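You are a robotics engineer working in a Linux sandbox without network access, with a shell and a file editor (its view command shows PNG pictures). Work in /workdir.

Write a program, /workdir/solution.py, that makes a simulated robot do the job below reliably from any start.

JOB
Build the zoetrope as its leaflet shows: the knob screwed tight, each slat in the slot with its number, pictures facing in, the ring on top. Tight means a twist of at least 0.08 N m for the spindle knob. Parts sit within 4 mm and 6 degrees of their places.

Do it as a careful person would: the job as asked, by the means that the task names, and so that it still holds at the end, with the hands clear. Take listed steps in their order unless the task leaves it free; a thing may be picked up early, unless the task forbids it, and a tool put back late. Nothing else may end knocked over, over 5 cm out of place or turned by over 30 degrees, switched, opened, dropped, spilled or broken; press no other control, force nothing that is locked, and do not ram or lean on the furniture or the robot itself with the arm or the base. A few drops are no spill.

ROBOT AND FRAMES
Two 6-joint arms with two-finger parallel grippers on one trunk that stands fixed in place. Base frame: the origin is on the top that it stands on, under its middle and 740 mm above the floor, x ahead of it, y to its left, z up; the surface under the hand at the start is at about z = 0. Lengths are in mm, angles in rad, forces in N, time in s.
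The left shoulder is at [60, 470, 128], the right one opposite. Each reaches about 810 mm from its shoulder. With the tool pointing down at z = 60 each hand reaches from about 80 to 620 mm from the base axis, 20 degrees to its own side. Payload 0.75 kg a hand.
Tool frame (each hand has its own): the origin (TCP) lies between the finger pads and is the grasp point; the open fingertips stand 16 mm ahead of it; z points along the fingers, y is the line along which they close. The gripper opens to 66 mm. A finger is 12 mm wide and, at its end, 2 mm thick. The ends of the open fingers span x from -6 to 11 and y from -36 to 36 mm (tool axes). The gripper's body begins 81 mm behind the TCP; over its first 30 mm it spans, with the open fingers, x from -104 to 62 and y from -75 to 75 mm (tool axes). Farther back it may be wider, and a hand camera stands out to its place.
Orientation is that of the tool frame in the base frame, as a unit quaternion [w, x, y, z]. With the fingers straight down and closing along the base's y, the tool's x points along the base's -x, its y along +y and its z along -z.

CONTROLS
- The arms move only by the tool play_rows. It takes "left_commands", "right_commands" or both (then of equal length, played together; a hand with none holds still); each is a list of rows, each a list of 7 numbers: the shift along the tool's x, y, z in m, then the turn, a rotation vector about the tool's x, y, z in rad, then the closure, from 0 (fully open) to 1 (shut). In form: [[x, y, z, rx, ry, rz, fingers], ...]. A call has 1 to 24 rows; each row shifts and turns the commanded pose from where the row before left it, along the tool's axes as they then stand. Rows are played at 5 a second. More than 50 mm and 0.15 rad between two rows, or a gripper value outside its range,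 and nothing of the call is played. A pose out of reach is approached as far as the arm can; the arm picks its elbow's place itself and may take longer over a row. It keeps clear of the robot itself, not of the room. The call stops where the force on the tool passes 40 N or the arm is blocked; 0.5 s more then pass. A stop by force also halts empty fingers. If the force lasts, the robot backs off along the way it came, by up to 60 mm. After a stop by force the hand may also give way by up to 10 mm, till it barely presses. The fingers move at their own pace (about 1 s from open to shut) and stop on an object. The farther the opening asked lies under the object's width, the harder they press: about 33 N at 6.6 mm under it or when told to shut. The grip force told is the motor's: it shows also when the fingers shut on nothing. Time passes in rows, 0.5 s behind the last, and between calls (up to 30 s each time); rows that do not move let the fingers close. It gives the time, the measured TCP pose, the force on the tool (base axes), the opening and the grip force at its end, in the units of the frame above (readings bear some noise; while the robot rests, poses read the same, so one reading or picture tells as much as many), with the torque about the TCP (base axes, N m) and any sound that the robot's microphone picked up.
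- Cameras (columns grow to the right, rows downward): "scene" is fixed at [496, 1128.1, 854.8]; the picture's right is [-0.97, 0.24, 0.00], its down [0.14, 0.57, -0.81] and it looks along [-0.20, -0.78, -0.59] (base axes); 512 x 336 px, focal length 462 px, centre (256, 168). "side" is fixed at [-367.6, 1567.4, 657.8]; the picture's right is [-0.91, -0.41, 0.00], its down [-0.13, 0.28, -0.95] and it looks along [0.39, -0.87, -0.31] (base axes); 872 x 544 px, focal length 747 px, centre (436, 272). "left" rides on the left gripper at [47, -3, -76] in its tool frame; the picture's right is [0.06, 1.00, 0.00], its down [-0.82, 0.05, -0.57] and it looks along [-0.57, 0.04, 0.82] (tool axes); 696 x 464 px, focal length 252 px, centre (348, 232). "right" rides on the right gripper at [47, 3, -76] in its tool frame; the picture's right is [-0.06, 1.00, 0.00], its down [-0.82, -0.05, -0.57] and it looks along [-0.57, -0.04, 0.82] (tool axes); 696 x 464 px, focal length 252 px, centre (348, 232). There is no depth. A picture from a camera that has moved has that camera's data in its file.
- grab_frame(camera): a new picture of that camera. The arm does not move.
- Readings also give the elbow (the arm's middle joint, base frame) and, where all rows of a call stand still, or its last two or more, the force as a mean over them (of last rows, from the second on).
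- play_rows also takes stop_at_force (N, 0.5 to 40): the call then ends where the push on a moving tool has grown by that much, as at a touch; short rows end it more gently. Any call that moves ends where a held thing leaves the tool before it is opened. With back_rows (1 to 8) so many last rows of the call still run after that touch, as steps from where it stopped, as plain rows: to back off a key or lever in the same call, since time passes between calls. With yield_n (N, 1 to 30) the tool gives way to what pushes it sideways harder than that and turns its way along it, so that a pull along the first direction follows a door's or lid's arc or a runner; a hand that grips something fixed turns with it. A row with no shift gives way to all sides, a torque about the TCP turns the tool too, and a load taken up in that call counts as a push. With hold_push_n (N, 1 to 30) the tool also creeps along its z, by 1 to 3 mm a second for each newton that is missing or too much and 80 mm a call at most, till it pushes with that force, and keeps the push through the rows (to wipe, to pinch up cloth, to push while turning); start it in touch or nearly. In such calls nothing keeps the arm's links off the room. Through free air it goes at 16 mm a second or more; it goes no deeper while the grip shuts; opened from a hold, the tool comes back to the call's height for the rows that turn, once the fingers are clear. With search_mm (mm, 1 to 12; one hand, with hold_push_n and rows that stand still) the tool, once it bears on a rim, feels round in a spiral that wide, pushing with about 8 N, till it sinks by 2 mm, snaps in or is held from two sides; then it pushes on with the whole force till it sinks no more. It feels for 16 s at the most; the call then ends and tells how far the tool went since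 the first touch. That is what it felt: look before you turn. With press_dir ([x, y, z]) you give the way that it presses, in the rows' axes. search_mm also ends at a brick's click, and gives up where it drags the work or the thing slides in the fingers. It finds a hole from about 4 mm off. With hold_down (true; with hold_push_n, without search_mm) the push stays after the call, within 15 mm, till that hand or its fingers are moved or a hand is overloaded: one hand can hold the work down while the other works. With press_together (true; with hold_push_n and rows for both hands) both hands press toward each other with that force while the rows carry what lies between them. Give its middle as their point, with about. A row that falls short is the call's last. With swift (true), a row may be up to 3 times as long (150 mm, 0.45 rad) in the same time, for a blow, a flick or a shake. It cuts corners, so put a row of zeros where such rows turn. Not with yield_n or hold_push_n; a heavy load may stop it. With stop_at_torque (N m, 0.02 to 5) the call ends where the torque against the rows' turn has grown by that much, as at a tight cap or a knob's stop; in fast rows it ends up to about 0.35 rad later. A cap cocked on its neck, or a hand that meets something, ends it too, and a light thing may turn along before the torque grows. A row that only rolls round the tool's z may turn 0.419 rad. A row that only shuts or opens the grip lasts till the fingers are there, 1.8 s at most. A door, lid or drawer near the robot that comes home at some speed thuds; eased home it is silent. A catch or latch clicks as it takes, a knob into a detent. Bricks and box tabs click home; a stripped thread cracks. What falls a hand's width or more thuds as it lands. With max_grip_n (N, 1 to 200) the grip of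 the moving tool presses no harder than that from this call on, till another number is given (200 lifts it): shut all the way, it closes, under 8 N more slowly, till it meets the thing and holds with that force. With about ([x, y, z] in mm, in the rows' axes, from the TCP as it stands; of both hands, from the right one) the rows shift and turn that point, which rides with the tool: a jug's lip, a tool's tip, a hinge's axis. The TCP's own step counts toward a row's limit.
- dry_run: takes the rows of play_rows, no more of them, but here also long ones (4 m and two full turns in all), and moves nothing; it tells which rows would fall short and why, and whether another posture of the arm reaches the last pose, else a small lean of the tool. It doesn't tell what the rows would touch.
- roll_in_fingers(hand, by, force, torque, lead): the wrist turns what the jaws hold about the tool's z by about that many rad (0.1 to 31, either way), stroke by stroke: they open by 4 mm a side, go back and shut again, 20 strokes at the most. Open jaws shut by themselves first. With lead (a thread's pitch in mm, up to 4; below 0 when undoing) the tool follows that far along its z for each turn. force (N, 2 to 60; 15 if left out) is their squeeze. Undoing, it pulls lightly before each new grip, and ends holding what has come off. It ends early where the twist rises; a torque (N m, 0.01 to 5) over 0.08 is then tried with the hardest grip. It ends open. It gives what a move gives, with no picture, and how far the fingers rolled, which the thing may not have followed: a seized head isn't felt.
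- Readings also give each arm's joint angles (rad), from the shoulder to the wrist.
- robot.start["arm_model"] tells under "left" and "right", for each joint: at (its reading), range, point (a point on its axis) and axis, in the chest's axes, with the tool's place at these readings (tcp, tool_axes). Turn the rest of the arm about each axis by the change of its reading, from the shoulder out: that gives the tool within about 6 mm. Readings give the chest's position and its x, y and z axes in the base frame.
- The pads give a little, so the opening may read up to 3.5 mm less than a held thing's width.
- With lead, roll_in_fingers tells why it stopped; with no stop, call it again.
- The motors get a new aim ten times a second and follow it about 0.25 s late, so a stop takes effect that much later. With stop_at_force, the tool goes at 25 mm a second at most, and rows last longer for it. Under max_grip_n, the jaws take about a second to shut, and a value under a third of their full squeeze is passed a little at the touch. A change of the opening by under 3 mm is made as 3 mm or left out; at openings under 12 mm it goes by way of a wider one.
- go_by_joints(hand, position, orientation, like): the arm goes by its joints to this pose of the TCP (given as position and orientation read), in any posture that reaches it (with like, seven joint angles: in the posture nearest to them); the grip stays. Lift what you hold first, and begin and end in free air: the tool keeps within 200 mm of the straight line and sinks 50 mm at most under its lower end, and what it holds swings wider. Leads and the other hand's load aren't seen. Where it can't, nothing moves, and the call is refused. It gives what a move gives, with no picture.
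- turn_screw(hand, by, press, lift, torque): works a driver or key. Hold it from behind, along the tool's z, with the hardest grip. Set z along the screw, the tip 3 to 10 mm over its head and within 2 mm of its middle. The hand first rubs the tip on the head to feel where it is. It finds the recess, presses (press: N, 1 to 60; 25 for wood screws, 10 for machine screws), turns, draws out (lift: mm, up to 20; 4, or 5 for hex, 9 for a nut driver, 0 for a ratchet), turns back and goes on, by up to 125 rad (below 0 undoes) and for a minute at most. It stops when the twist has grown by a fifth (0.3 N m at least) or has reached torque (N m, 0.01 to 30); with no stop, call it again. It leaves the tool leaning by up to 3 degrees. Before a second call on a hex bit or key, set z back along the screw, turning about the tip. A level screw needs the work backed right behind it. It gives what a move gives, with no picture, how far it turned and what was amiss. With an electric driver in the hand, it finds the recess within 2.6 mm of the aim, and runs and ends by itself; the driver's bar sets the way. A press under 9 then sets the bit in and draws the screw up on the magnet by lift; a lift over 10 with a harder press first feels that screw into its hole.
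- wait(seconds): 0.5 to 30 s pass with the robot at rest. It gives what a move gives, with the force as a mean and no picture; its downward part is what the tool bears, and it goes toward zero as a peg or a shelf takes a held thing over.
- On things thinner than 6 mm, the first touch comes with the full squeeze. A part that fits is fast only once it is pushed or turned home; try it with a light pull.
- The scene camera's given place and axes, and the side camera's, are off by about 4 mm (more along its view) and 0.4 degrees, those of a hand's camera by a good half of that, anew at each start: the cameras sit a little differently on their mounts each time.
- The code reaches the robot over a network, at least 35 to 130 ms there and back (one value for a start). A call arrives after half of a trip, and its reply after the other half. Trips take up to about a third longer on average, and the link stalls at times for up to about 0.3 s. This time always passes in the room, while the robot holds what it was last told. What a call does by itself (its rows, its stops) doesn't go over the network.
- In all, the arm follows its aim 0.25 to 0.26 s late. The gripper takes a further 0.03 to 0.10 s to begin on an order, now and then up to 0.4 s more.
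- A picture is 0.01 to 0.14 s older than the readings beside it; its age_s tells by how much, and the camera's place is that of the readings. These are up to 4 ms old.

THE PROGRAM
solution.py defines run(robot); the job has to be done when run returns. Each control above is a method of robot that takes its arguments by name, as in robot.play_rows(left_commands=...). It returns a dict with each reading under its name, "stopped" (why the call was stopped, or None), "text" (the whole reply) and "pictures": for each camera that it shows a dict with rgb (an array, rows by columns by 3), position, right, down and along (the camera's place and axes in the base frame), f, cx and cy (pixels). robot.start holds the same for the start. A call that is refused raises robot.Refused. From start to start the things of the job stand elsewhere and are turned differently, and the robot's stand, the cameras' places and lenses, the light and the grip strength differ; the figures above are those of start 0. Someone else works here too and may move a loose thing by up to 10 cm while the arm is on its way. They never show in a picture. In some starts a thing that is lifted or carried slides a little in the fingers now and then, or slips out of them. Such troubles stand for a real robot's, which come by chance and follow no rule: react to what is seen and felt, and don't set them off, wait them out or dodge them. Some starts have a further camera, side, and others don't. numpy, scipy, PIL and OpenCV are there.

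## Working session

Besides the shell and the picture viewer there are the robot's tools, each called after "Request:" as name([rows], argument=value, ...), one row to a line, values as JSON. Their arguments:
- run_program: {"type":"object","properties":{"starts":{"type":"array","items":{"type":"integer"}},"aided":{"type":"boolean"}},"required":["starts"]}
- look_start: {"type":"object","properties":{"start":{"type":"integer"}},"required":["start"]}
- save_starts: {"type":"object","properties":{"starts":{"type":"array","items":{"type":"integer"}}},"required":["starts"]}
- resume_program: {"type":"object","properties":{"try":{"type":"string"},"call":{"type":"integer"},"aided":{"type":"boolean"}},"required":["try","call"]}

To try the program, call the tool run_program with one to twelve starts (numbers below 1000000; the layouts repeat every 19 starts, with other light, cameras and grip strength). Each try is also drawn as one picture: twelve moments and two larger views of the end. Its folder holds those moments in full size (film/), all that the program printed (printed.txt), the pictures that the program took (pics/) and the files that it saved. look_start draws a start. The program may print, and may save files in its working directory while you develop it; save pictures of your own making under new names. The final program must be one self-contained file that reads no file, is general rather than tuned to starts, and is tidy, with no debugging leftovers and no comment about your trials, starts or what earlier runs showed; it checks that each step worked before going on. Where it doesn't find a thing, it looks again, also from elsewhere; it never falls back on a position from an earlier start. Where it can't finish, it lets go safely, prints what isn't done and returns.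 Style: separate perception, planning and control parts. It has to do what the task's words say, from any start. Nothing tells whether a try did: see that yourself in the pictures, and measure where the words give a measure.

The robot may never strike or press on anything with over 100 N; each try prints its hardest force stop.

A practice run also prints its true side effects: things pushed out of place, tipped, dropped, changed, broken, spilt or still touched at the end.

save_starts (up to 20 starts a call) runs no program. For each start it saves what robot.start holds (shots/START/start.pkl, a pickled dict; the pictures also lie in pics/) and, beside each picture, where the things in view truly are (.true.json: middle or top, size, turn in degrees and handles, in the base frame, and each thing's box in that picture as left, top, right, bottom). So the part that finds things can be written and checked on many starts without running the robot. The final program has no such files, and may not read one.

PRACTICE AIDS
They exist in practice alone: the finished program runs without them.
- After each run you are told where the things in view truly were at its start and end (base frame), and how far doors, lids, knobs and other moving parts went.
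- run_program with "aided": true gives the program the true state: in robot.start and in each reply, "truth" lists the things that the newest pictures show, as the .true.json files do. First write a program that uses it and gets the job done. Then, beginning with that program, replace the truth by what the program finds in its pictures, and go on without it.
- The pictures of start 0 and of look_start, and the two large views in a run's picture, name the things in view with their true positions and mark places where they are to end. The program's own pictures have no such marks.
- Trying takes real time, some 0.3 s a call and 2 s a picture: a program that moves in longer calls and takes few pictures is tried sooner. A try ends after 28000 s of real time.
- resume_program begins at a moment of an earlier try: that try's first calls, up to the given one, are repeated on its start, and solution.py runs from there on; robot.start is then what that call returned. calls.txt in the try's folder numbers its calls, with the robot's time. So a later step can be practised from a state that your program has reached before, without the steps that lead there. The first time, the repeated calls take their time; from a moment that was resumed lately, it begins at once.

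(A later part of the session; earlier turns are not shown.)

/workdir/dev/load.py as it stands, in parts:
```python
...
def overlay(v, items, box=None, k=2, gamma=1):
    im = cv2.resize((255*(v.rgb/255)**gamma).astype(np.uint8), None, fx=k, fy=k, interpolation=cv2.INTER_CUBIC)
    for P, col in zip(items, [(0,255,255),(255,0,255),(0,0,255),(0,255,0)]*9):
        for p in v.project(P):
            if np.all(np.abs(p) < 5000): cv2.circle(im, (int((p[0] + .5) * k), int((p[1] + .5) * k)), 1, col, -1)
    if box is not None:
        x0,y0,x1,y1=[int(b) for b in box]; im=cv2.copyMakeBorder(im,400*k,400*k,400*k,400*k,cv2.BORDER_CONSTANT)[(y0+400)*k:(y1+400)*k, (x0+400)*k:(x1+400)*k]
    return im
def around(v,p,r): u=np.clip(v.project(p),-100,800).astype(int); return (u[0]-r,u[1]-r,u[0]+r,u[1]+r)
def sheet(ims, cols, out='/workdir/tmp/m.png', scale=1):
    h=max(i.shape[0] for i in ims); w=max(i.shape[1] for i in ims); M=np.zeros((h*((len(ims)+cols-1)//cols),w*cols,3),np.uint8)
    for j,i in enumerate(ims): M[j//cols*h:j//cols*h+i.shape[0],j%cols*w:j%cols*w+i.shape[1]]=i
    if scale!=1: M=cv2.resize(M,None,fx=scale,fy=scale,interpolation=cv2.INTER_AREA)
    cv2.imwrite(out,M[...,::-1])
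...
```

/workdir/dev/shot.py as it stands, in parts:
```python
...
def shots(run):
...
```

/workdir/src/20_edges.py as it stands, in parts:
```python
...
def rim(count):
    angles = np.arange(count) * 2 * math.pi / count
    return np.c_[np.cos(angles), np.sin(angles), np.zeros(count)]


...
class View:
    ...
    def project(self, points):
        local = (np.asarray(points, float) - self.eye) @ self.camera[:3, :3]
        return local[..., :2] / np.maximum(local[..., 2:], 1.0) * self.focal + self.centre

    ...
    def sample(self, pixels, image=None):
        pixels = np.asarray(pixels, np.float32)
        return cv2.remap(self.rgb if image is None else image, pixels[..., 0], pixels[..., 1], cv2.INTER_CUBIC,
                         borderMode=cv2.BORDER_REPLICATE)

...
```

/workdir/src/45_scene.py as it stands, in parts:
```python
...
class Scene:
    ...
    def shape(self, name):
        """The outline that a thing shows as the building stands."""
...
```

```bash
cd /workdir && grep -n "find spacer" -A8 runs/024_start72/out.txt | cut -c1-200 | head -12; python - <<'E'
exec(open('dev/shot.py').read())
g=shots('024_start72'); ims=[]; c=np.array([636.9,458.7,0])
for i in (28,29,45):
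    v=g(i); ims.append(overlay(v,[c+rim(12)*9.5+12*Z],around(v,c+12*Z,75),k=4,gamma=.8)); print(i,v.eye-c)
for i in (28,29,45):
    v=g(i); gr=np.stack(np.meshgrid(np.arange(60,-60,-.2),np.arange(60,-60,-.2),indexing='ij'),-1); P=np.concatenate([gr+c[:2],np.full(gr.shape[:2]+(1,),10.)],-1)
    ims.append((255*(np.clip(v.sample(v.project(P)),0,255)/255)**.8).astype(np.uint8))
sheet(ims,3,scale=.8)
E
```

```text
52:  58    98  find spacer
53-  61   104   candidates  -> ([637.5 459.    0. ],[642.  379.5   0. ],[622.5 337.5   0. ],[652.5 484.5   0. ],[619.5 445.5   0. ])
54-  61   104   likeliest v28 spacer -> (0.33,[636.5 376.7   9.5]^89.9>55)
55-  61   104   recognise spacer [639. 459.   0.] -> None 
56-  63   106   candidates  -> ([636. 459.   0.],[691.5 445.5   0. ],[660.  340.5   0. ],[645. 384.   0.],[618.  340.5   0. ])
57-  63   106   likeliest v29 spacer -> (0.78,[635.3 459.2  -0. ]^0.3>-0)
58-  63   106   recognise spacer [615. 441.   0.] -> v29 est [635.3 459.2   6. ] ^0.3>-0 true [632.0, 456.0, 6.0] ^0>-130.0
59-  63   106  find bearing
60-  65   111   candidates  -> ([432.  229.5   9. ],[415.5 244.5   9. ],[478.5 421.5   9. ],[472.5 372.    9. ],[466.5 318.    9. ])
28 [-93.17   2.   156.38]
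29 [-117.91  -17.98  152.43]
45 [-13.63  42.72 137.48]
```

View /workdir/tmp/m.png

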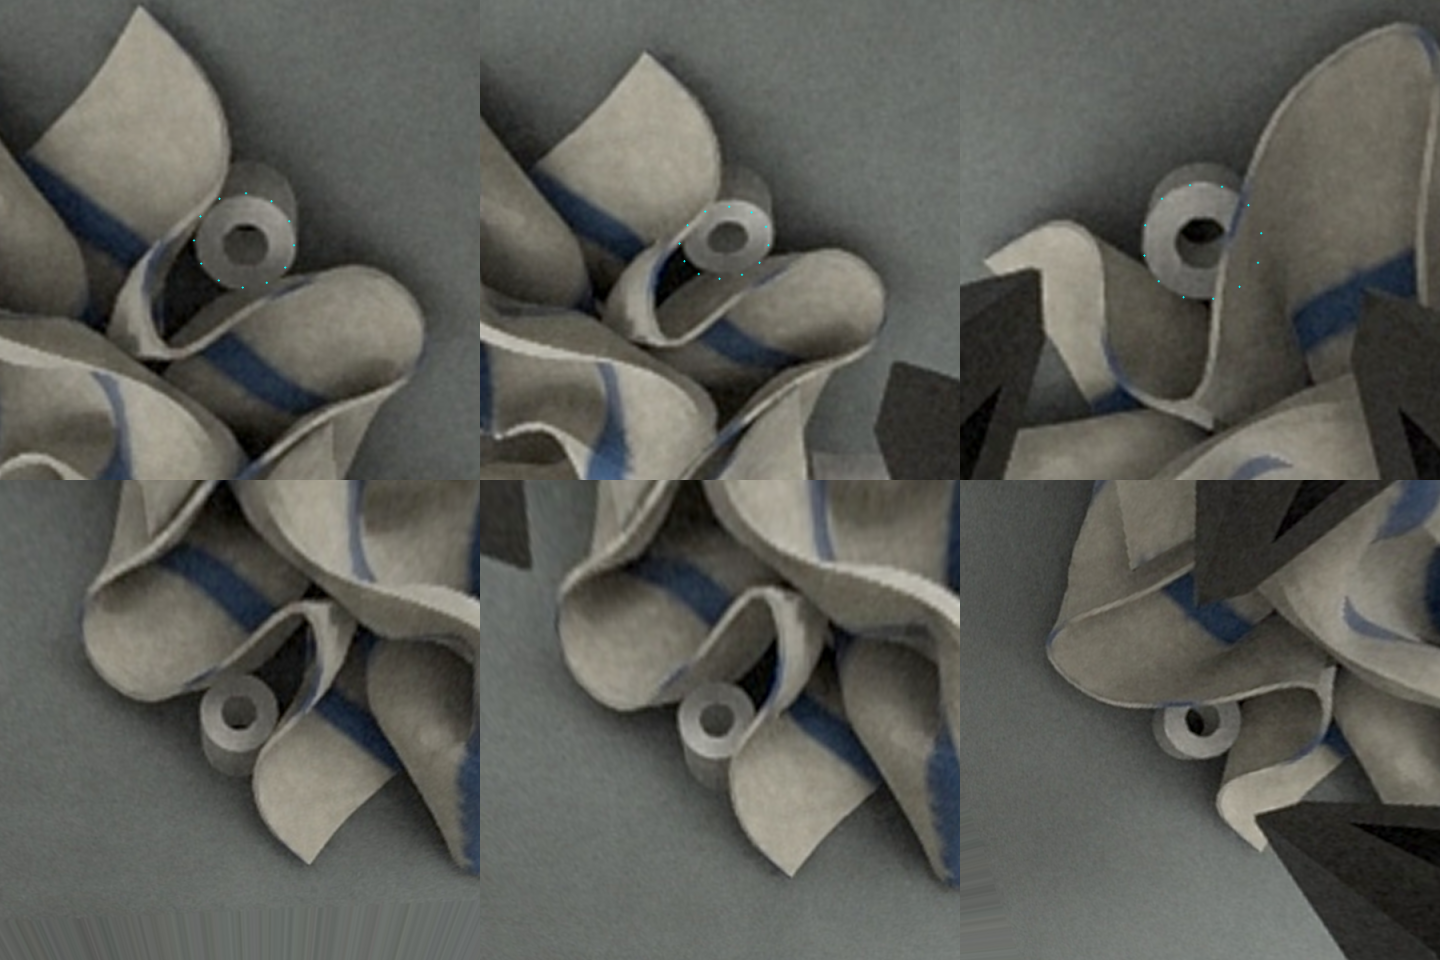

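```bash
cd /workdir && wc -l src/* && ls && ls dev
```

```text
   212 src/10_geometry.py
   212 src/20_edges.py
   165 src/25_shapes.py
   210 src/30_find.py
    53 src/35_read.py
   107 src/40_filter.py
    69 src/45_scene.py
   184 src/50_plan.py
   182 src/55_grips.py
   213 src/60_arm.py
   379 src/70_look.py
   409 src/80_handle.py
    86 src/90_job.py
  2481 total
__pycache__
dev
pics
runs
shots
solution.py
src
start0
tmp
base0.py
build.sh
cal1.py
cal2.py
cal3.py
cal4.py
e1.py
e10.py
e11.py
e12.py
e13.py
e14.py
e2.py
e3.py
e4.py
e5.py
e6.py
e7.py
e8.py
e9.py
ed.py
hooks.py
kin0.py
lay.py
load.py
log0.py
mont.py
off.py
shot.py
slide.py
spy.py
srv.py
sum.sh
t1.py
t2.py
vis0.py
x0.py
```

```bash
cd /workdir && cat src/90_job* 
```

```text
# ======================================================================================
# The job
# ======================================================================================

class Job:
    """The leaflet's steps in their order, each tried again after a mishap."""

    ORDER = ("bearing", "disc", "spacer", "knob", *NUMBERS, "ring")
    TRIES = 3

    def __init__(self, robot):
        start = robot.start
        chest = pose(start["chest position"], np.array(start["chest axes"]).T)
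        self.robot, self.mishaps, self.done = robot, (Trouble, robot.Refused, ValueError), []
        self.calibration = Calibration({side: Chain(start["arm_model"][side], chest) for side in SIDES})
        self.arms = [Arm(robot, side, self.calibration) for side in SIDES]
        self.scene = Scene(self.calibration)
        self.planner = Planner(self.scene, self.arms)
        self.mover = Mover(self.planner)
        self.lookout = Lookout(self.calibration, self.scene, self.planner, self.mover)
        self.fitter = Fitter(self.calibration, self.scene, self.planner, self.mover, self.lookout)

    def prepare(self):
        self.lookout.survey()
        self.lookout.read_racks()
        for name in ("ring", "knob", "spacer", "bearing"):
            self.lookout.find(name)

    def mount(self, name):
        """Puts a part on, unless an earlier try got that far; then secures it and checks it."""
        if name not in self.scene.mounted:
            if name in NUMBERS:
                self.fitter.insert_slat(name)
            elif name == "knob":
                self.fitter.start_knob()
            elif name == "ring":
                self.fitter.lay_ring()
            else:
                self.fitter.slip_on(name)
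        if name == "knob":
            self.fitter.tighten_knob()
        elif name == "ring":
            self.fitter.centre_ring()
        if name == "disc":
            self.fitter.check_disc()
        else:
            self.fitter.check_seat(name)

    def attempt(self, step, *arguments):
        for tries_left in reversed(range(self.TRIES)):
            try:
                return step(*arguments)
            except self.mishaps:
                for arm in self.arms:
                    with contextlib.suppress(*self.mishaps):
                        self.fitter.get_clear(arm)
                if not tries_left:
                    raise

    def build(self):
        for side in SIDES:
            self.lookout.calibrate_mount(side, self.robot.start["pictures"][side])
        self.attempt(self.prepare)
        for name in self.ORDER:
            self.attempt(self.mount, name)
            self.done.append(name)

    def withdraw(self):
        """Puts down what is still held and takes both hands clear."""
        for step, arm in itertools.product((self.fitter.put_back, self.mover.park), self.arms):
            with contextlib.suppress(*self.mishaps):
                self.attempt(step, arm)


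def run(robot):
    job = Job(robot)
    try:
        job.build()
        print("The zoetrope is built.")
    except job.mishaps as trouble:
        undone = [title(name) for name in job.ORDER if name not in job.done]
        print(f"Stopped: {trouble}. Not done: {', '.join(undone)}.")
    finally:
        job.withdraw()
```

```bash
cd /workdir && cat src/10_geometry.py src/20_edges.py
```

```text
"""Builds the zoetrope: bearing, disc, spacer and knob on the spindle, twelve slats, then the ring.

Lengths are in mm and angles in rad. A pose is a 4 x 4 matrix in the base frame. A twist is a
turn about a pose's own origin (three numbers, base axes) followed by a shift (three numbers).
"""
import contextlib
import copy
import functools
import itertools
import math
from collections import namedtuple

import cv2
import numpy as np
from scipy.optimize import linear_sum_assignment
from scipy.sparse.csgraph import dijkstra
from scipy.spatial import ConvexHull, cKDTree
from scipy.spatial.transform import Rotation

# ======================================================================================
# Geometry
# ======================================================================================

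DEG = math.pi / 180
X, Y, Z = np.eye(3)
SIDES = ("left", "right")


class Trouble(Exception):
    """A step that did not work."""


def turn(vector):
    """Rotation matrix of a rotation vector."""
    return cv2.Rodrigues(np.array(vector, float))[0]


def turn_of(matrix):
    """Rotation vector of a rotation matrix."""
    return Rotation.from_matrix(matrix).as_rotvec()


def unit(vector):
    vector = np.asarray(vector, float)
    return vector / np.maximum(np.linalg.norm(vector, axis=-1, keepdims=True), 1e-12)


def length(vector):
    return float(np.linalg.norm(vector))


def wrapped(angle, period=2 * math.pi):
    return (angle + period / 2) % period - period / 2


def heading(vector):
    return math.atan2(vector[1], vector[0])


def toward(angle):
    return np.array([math.cos(angle), math.sin(angle), 0.0])


def pose(position=(0, 0, 0), axes=None):
    result = np.eye(4)
    result[:3, 3] = position
    if axes is not None:
        result[:3, :3] = axes
    return result


def inverse(frame):
    return pose(-frame[:3, :3].T @ frame[:3, 3], frame[:3, :3].T)


def carry(frame, points):
    """Points given in a frame, expressed in the frame's parent."""
    return np.asarray(points, float) @ frame[:3, :3].T + frame[:3, 3]


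def shifted(frame, shift):
    return pose(frame[:3, 3] + shift, frame[:3, :3])


def twisted(frame, twist):
    return pose(frame[:3, 3] + twist[3:], turn(twist[:3]) @ frame[:3, :3])


def twist_between(first, second):
    return np.r_[turn_of(second[:3, :3] @ first[:3, :3].T), second[:3, 3] - first[:3, 3]]


def turned_about(point, vector):
    """The motion that turns everything about a point."""
    axes = turn(vector)
    return pose(point - axes @ point, axes)


def turn_onto(first, second):
    """The least rotation that takes one direction onto another."""
    axis = np.cross(first, second)
    return turn(unit(axis) * math.atan2(length(axis), float(np.dot(first, second))))


def tilt_of(frame):
    return math.acos(min(1.0, max(-1.0, frame[2, 2])))


def cross_matrix(v):
    return np.array([[0, -v[2], v[1]], [v[2], 0, -v[0]], [-v[1], v[0], 0]])


def tool_axes(yaw, lean=0.0, bank=0.0):
    """Fingers down with the camera looking toward the heading yaw; lean swings the fingers that way."""
    return turn(yaw * Z) @ turn(-lean * Y) @ turn(bank * X) @ np.diag([-1.0, 1.0, -1.0])


def spread(turns, shifts):
    """Covariance of a twist from its standard deviations."""
    return np.diag(np.r_[np.broadcast_to(turns, 3), np.broadcast_to(shifts, 3)] ** 2)


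def spread_in(frame, turns, shifts, point):
    """Covariance of a twist at a point, from standard deviations about a frame's origin and along its axes."""
    move = np.block([[np.eye(3), np.zeros((3, 3))], [cross_matrix(frame[:3, 3] - point), np.eye(3)]])
    move = move @ np.kron(np.eye(2), frame[:3, :3])
    return move @ spread(turns, shifts) @ move.T


class Chain:
    """An arm's six joints, taken from the robot's own model, and the errors that it may have."""

    USED = [0, 1, 3, 4, 5, 6]
    # Joint zeros, sag under gravity, tilts of the axes, shifts of the links, the camera's mount.
    ERRORS = np.r_[np.array([0.8, 0.8, 0.8, 2, 2, 2]) * DEG, np.full(6, 0.25 * DEG), np.full(18, 0.25 * DEG),
                   np.full(3, 2.0), np.full(15, 0.8), np.full(3, 0.25 * DEG), np.full(3, 2.5)]
    MOUNT = slice(48, 54)

    def __init__(self, model, chest):
        at = np.array(model["at"])[self.USED]
        self.limits = np.array(model["range"])[self.USED]
        self.points = carry(chest, np.array(model["point"])[self.USED])
        self.axes = unit(np.array(model["axis"])[self.USED]) @ chest[:3, :3].T
        self.home = chest @ pose(model["tcp"], Rotation.from_matrix(np.array(model["tool_axes"]).T).as_matrix())
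        self.home, self.points, self.axes, _ = self.walk(-at)
        self.shoulder = self.points[1]
        upper = self.points[2] - self.shoulder
        self.upper, self.kink = length(upper), math.atan2(upper[0], upper[2])
        self.fore = length(self.points[4] - self.points[2])
        self.hand = length(self.home[:3, 3] - self.points[4])

    def walk(self, joints, errors=None):
        """The tool's pose, and each joint's point, axis and link rotation."""
        frame, points, axes, links = np.eye(4), [], [], []
        for j in range(6):
            links.append(frame[:3, :3])
            if errors is not None:
                slip = turned_about(self.points[j], errors[12 + 3 * j:15 + 3 * j])
                frame = frame @ shifted(slip, errors[30 + 3 * j:33 + 3 * j])
            points.append(carry(frame, self.points[j]))
            axes.append(frame[:3, :3] @ self.axes[j])
            frame = frame @ turned_about(self.points[j], self.axes[j] * joints[j])
        return frame @ self.home, np.array(points), np.array(axes), links

    def forward(self, joints):
        return self.walk(joints)[0]

    def jacobian(self, joints, point):
        """Twist at a point per unit of each joint."""
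        _, points, axes, _ = self.walk(joints)
        return np.r_[axes.T, np.cross(axes, point - points).T]

    def levers(self, joints):
        """The tool's ideal pose, and roughly how hard gravity pulls at each joint."""
        ideal, points, axes, _ = self.walk(joints)
        arms = points - ideal[:3, 3]
        return ideal, (arms[:, 0] * axes[:, 1] - arms[:, 1] * axes[:, 0]) / np.array([500, 500, 500, 200, 200, 200])

    def distortion(self, joints, errors):
        """The motion from the tool's read pose to its true one."""
        ideal, lever = self.levers(joints)
        return self.walk(joints + errors[:6] + errors[6:12] * lever, errors)[0] @ inverse(ideal)

    def distortion_slopes(self, joints, errors):
        """The twist of that motion, at the origin, per unit of each error."""
        lever = self.levers(joints)[1]
        _, points, axes, links = self.walk(joints + errors[:6] + errors[6:12] * lever, errors)
        screws = np.r_[axes.T, np.cross(points, axes).T]
        tilts = [np.r_[link, cross_matrix(point) @ link] for link, point in zip(links, points)]
        shifts = [np.r_[np.zeros((3, 3)), link] for link in links]
        return np.hstack([screws, screws * lever] + tilts + shifts + [np.zeros((6, 6))])

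    def elbow_swing(self, joints):
        """How far the upper arm's end stands out to the side of its shoulder."""
        return self.upper * math.sin(joints[1]) * math.sin(joints[0]) * np.sign(self.shoulder[1] * self.axes[0, 2])

    def solve(self, tool, margin=0.0):
        """Joint angles for a pose with the elbow up, or None where a joint is within margin of its end."""
        wrist = tool[:3, 3] - self.hand * tool[:3, 2] - self.shoulder
        cosine = (wrist @ wrist - self.upper ** 2 - self.fore ** 2) / (2 * self.upper * self.fore)
        if abs(cosine) > 1 or math.acos(cosine) < 2 * margin:
            return None
        bend, yaw = math.acos(cosine), heading(wrist)
        lift = math.atan2(math.hypot(*wrist[:2]), wrist[2]) - self.kink
        lift -= math.atan2(self.fore * math.sin(bend), self.upper + self.fore * cosine)
        rest = (turn(yaw * Z) @ turn((lift + bend + self.kink) * Y)).T @ tool[:3, :3] @ self.home[:3, :3].T
        joints = np.array([yaw, lift, bend + self.kink, math.atan2(rest[1, 2], rest[0, 2]),
                           math.acos(min(1.0, rest[2, 2])), math.atan2(rest[2, 1], -rest[2, 0])])
        joints[[0, 3, 5]] *= np.sign(self.axes[[0, 3, 5], 2])
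        if (joints < self.limits[:, 0] + margin).any() or (joints > self.limits[:, 1] - margin).any():
            return None
        return joints


# ======================================================================================
# Perception: pictures, and fitting a part's outline to their edges
# ======================================================================================

CAMERA = {"left": pose((47.05, -3, -76), turn((-0.4905, -0.4618, 1.4590))),
          "right": pose((47.05, 3, -76), turn((-0.4688, -0.4971, 1.5748)))}

# Colour weights whose sum rises across an edge, from the inside of a thing to its outside.
ANY_STEP = np.zeros(3)
OUT_OF_DARK = np.full(3, 1 / 3)
OUT_OF_GREEN = np.array([1.0, -0.5, 0.0])
OUT_OF_RED = np.array([-0.25, 0.7, 0.0])
OUT_OF_BRASS = np.array([0.0, -0.25, 0.8])
OUT_OF_WOOD = np.array([-0.7, 0.0, 0.5])
OUT_OF_WHITE = np.array([0.0, -0.2, -0.6])

# For hue (degrees), saturation and value: where a colour begins, is full, is still full and ends.
ALL_HUES = (-62, -61, 301, 302)
TINTS = {"green": ((70, 90, 165, 185), (0.12, 0.24, 2, 3), (0.05, 0.12, 0.5, 0.65)),
         "red": ((-25, -12, 15, 23), (0.35, 0.5, 2, 3), (0.1, 0.2, 2, 3)),
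         "brass": ((30, 37, 58, 70), (0.45, 0.65, 2, 3), (0.15, 0.3, 2, 3)),
         "wood": ((15, 25, 62, 75), (0.12, 0.24, 0.6, 0.7), (0.3, 0.45, 2, 3)),
         "white": (ALL_HUES, (-2, -1, 0.14, 0.26), (0.3, 1.0, 2, 3)),
         "dark": (ALL_HUES, (-2, -1, 2, 3), (-2, -1, 0.15, 0.6))}

Outline = namedtuple("Outline", "points tangents outward contrast weight")
Fit = namedtuple("Fit", "pose information gradient share count")


def edge(points, tangents, outward, contrast, weight=1.0, keep=slice(None)):
    count = len(points)
    parts = [np.broadcast_to(part, (count, 3)) for part in (points, tangents, outward, contrast)]
    return Outline(*(part[keep] for part in parts + [np.full(count, weight)]))


def line_edge(first, second, outward, contrast, count, weight=1.0, inset=0.12):
    first, second = np.asarray(first, float), np.asarray(second, float)
    points = first + np.linspace(inset, 1 - inset, count)[:, None] * (second - first)
    return edge(points, unit(second - first), outward, contrast, weight)


def rim(count):
    angles = np.arange(count) * 2 * math.pi / count
    return np.c_[np.cos(angles), np.sin(angles), np.zeros(count)]


def circle_edge(radius, height, contrast, count, weight=1.0, eye=None, half=0):
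    """A circle round the z axis; half is 1 for the part whose wall faces the eye and -1 for the rest."""
    radial = rim(count)
    keep = half * (radial @ eye - radius) > 0.08 * length(eye[:2]) if half else slice(None)
    return edge(radial * radius + height * Z, np.cross(Z, radial), radial, contrast, weight, keep)


def flank_edges(radius, low, high, contrast, count, eye, weight=1.0):
    """The two lines along which a cylinder's wall turns away from the eye."""
    if length(eye[:2]) < 2 * radius:
        return []
    swing = math.acos(radius / length(eye[:2]))
    radials = [toward(heading(eye) + sign * swing) for sign in (1, -1)]
    return [line_edge(radius * r + low * Z, radius * r + high * Z, r, contrast, count, weight) for r in radials]


def joined(edges):
    return Outline(*(np.concatenate(parts) for parts in zip(*edges)))


def placed(outline, frame):
    axes = frame[:3, :3].T
    return outline._replace(points=carry(frame, outline.points), tangents=outline.tangents @ axes,
                            outward=outline.outward @ axes)


class View:
    """One picture with its camera's pose, and a mask of what is known to be hidden in it."""

    def __init__(self, picture, camera):
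        self.rgb = picture["rgb"].astype(np.float32)
        self.tints = {}
        self.focal = picture["f"]
        self.centre = np.array([picture["cx"], picture["cy"]]) - 0.5
        self.camera = camera
        self.hidden = np.zeros(self.rgb.shape[:2], np.uint8)

    @property
    def eye(self):
        return self.camera[:3, 3]

    def project(self, points):
        local = (np.asarray(points, float) - self.eye) @ self.camera[:3, :3]
        return local[..., :2] / np.maximum(local[..., 2:], 1.0) * self.focal + self.centre

    def rays(self, pixels):
        flat = (np.asarray(pixels, float) - self.centre) / self.focal
        return np.concatenate([flat, np.ones(flat.shape[:-1] + (1,))], -1) @ self.camera[:3, :3].T

    def at_height(self, pixels, height):
        rays = self.rays(pixels)
        return self.eye + rays * (height - self.eye[2]) / np.minimum(rays[..., 2:], -1e-3)

    def sample(self, pixels, image=None):
        pixels = np.asarray(pixels, np.float32)
        return cv2.remap(self.rgb if image is None else image, pixels[..., 0], pixels[..., 1], cv2.INTER_CUBIC,
                         borderMode=cv2.BORDER_REPLICATE)

    def shows(self, pixels, border=4):
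        rows, columns = self.hidden.shape
        inside = ((pixels > border) & (pixels < (columns - 1 - border, rows - 1 - border))).all(-1)
        spots = np.clip(np.round(pixels), 0, (columns - 1, rows - 1)).astype(int)
        return inside & (self.hidden[spots[..., 1], spots[..., 0]] == 0)

    def without(self, hulls, border=2):
        """The same view with the pictures of some convex bodies marked as hidden."""
        view = copy.copy(self)
        view.hidden = self.hidden.copy()
        for corners in hulls:
            if ((corners - self.eye) @ self.camera[:3, 2]).max() > 5:
                hull = cv2.convexHull(np.round(np.clip(self.project(corners), -8000, 8000)).astype(np.int32))
                cv2.fillConvexPoly(view.hidden, hull, 1)
                cv2.polylines(view.hidden, [hull], True, 1, 2 * border)
        return view

    def tint(self, name):
        """How much each pixel is of this colour, from 0 to 1."""
        if name not in self.tints:
            hsv = cv2.cvtColor(cv2.GaussianBlur(self.rgb, (0, 0), 0.7) / 255, cv2.COLOR_RGB2HSV)
            hsv[..., 0] = (hsv[..., 0] + 60) % 360 - 60
            self.tints[name] = np.prod([np.interp(hsv[..., i], knees, (0, 1, 1, 0))
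                                        for i, knees in enumerate(TINTS[name])], 0).astype(np.float32)
        return self.tints[name]

    def steps(self, pixels, normals, contrast, reach):
        """How far along its normal the best edge lies from each pixel, and how strong it is."""
        offsets = np.arange(-reach - 1.0, reach + 1.01, 0.5)
        profile = self.sample(pixels[:, None] + offsets[None, :, None] * normals[:, None])
        change, offsets = profile[:, 2:] - profile[:, :-2], offsets[1:-1]
        strength = np.where(contrast.any(1)[:, None], np.einsum("nsc,nc->ns", change, contrast),
                            np.linalg.norm(change, axis=2) / 2)
        before, peak, after = strength[:, :-2], strength[:, 1:-1], strength[:, 2:]
        nearness = np.exp(-0.5 * (offsets[1:-1] / reach) ** 2)
        score = np.where((peak >= before) & (peak >= after), peak, 0)
        best = np.arange(len(pixels)), (score * nearness).argmax(1)
        bend = np.minimum(before[best] - 2 * peak[best] + after[best], -1e-6)
        return offsets[1:-1][best[1]] + np.clip(0.25 * (before[best] - after[best]) / bend, -0.5, 0.5), score[best]


def edge_terms(view, outline, origin, reach, floor=5.0):
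    """For a placed outline: each visible point's gap to the picture's edge, its slope by a twist, its weight."""
    outline = Outline(*(part[view.shows(view.project(outline.points))] for part in outline))
    if not len(outline.points):
        return np.zeros(0), np.zeros((0, 6)), np.zeros(0)
    pixels = view.project(outline.points)
    along = unit(view.project(outline.points + 0.1 * outline.tangents) - pixels)
    normals = np.c_[-along[:, 1], along[:, 0]]
    normals *= np.where(((view.project(outline.points + 0.1 * outline.outward) - pixels) * normals).sum(1) < 0,
                        -1, 1)[:, None]
    gaps, strength = view.steps(pixels, normals, outline.contrast, reach)
    by_shift = np.stack([((view.project(outline.points + 0.01 * axis) - pixels) * normals).sum(1) * 100
                         for axis in (X, Y, Z)], 1)
    slopes = np.c_[np.cross(outline.points - origin, by_shift), by_shift]
    return gaps, slopes, outline.weight * np.clip(strength / floor - 1, 0, 1)


def fit_outline(views, shape, start, covariance, reaches=(3, 2, 1.5, 1.5), guess=None):
    """The pose near start at which shape(eye) lies best on the edges in the views."""
    prior, current = np.linalg.inv(covariance), start if guess is None else guess
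    for reach in reaches:
        terms = [edge_terms(view, placed(shape(carry(inverse(current), view.eye)), current), current[:3, 3], reach)
                 for view in views]
        gaps, slopes, weights = (np.concatenate(parts) for parts in zip(*terms))
        away, step = twist_between(start, current), np.zeros(6)
        for scale in (reach, reach / 2, reach / 3, reach / 4):
            robust = weights / (1 + ((gaps - slopes @ step) / scale) ** 2) ** 2 / max(0.45, reach / 5) ** 2
            information = slopes.T @ (slopes * robust[:, None])
            step = np.linalg.solve(information + prior, slopes.T @ (robust * gaps) - prior @ away)
        current = twisted(current, step)
    misfit = gaps - slopes @ step
    good = int(((np.abs(misfit) < 0.8) & (weights > 0)).sum())
    return Fit(current, information, slopes.T @ (robust * misfit), good / max(len(gaps), 1), good)


def best_fit(views, shape, start, covariance, guesses, reaches=(3, 2, 1.5, 1.5)):
    """The fit that explains the most edge, of those begun at these guesses; nearness to start breaks ties."""
    def merit(fit):
        away = twist_between(start, fit.pose)
        return fit.share * fit.count ** 0.25 - 0.004 * away @ np.linalg.solve(covariance, away)

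    return max((fit_outline(views, shape, start, covariance, reaches, guess) for guess in guesses), key=merit)


def fit_points(view, points, pixels, start, covariance):
    """The pose near start at which a thing's points show at these pixels."""
    prior, current = np.linalg.inv(covariance), start
    for scale in (100, 30, 10, 3, 2, 2):
        world = carry(current, points)
        seen = view.project(world)
        by_shift = np.stack([(view.project(world + 0.01 * axis) - seen) * 100 for axis in (X, Y, Z)], 2)
        slopes = np.concatenate([np.cross((world - current[:3, 3])[:, None], by_shift), by_shift], 2).reshape(-1, 6)
        weights = np.repeat(1 / (1 + ((pixels - seen) ** 2).sum(1) / scale ** 2), 2)
        pull = slopes.T @ (weights * (pixels - seen).ravel()) - prior @ twist_between(start, current)
        current = twisted(current, np.linalg.solve(slopes.T @ (slopes * weights[:, None]) + prior, pull))
    return current


def blobs(mask, least, most=10 ** 6):
    """The pixels (column, row) of each connected patch of a mask."""
    count, labels, stats, _ = cv2.connectedComponentsWithStats(mask.astype(np.uint8))
    for label in range(1, count):
        left, top, width, height, area = stats[label]
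        if least <= area <= most:
            yield np.argwhere(labels[top:top + height, left:left + width] == label)[:, ::-1] + (left, top)
```

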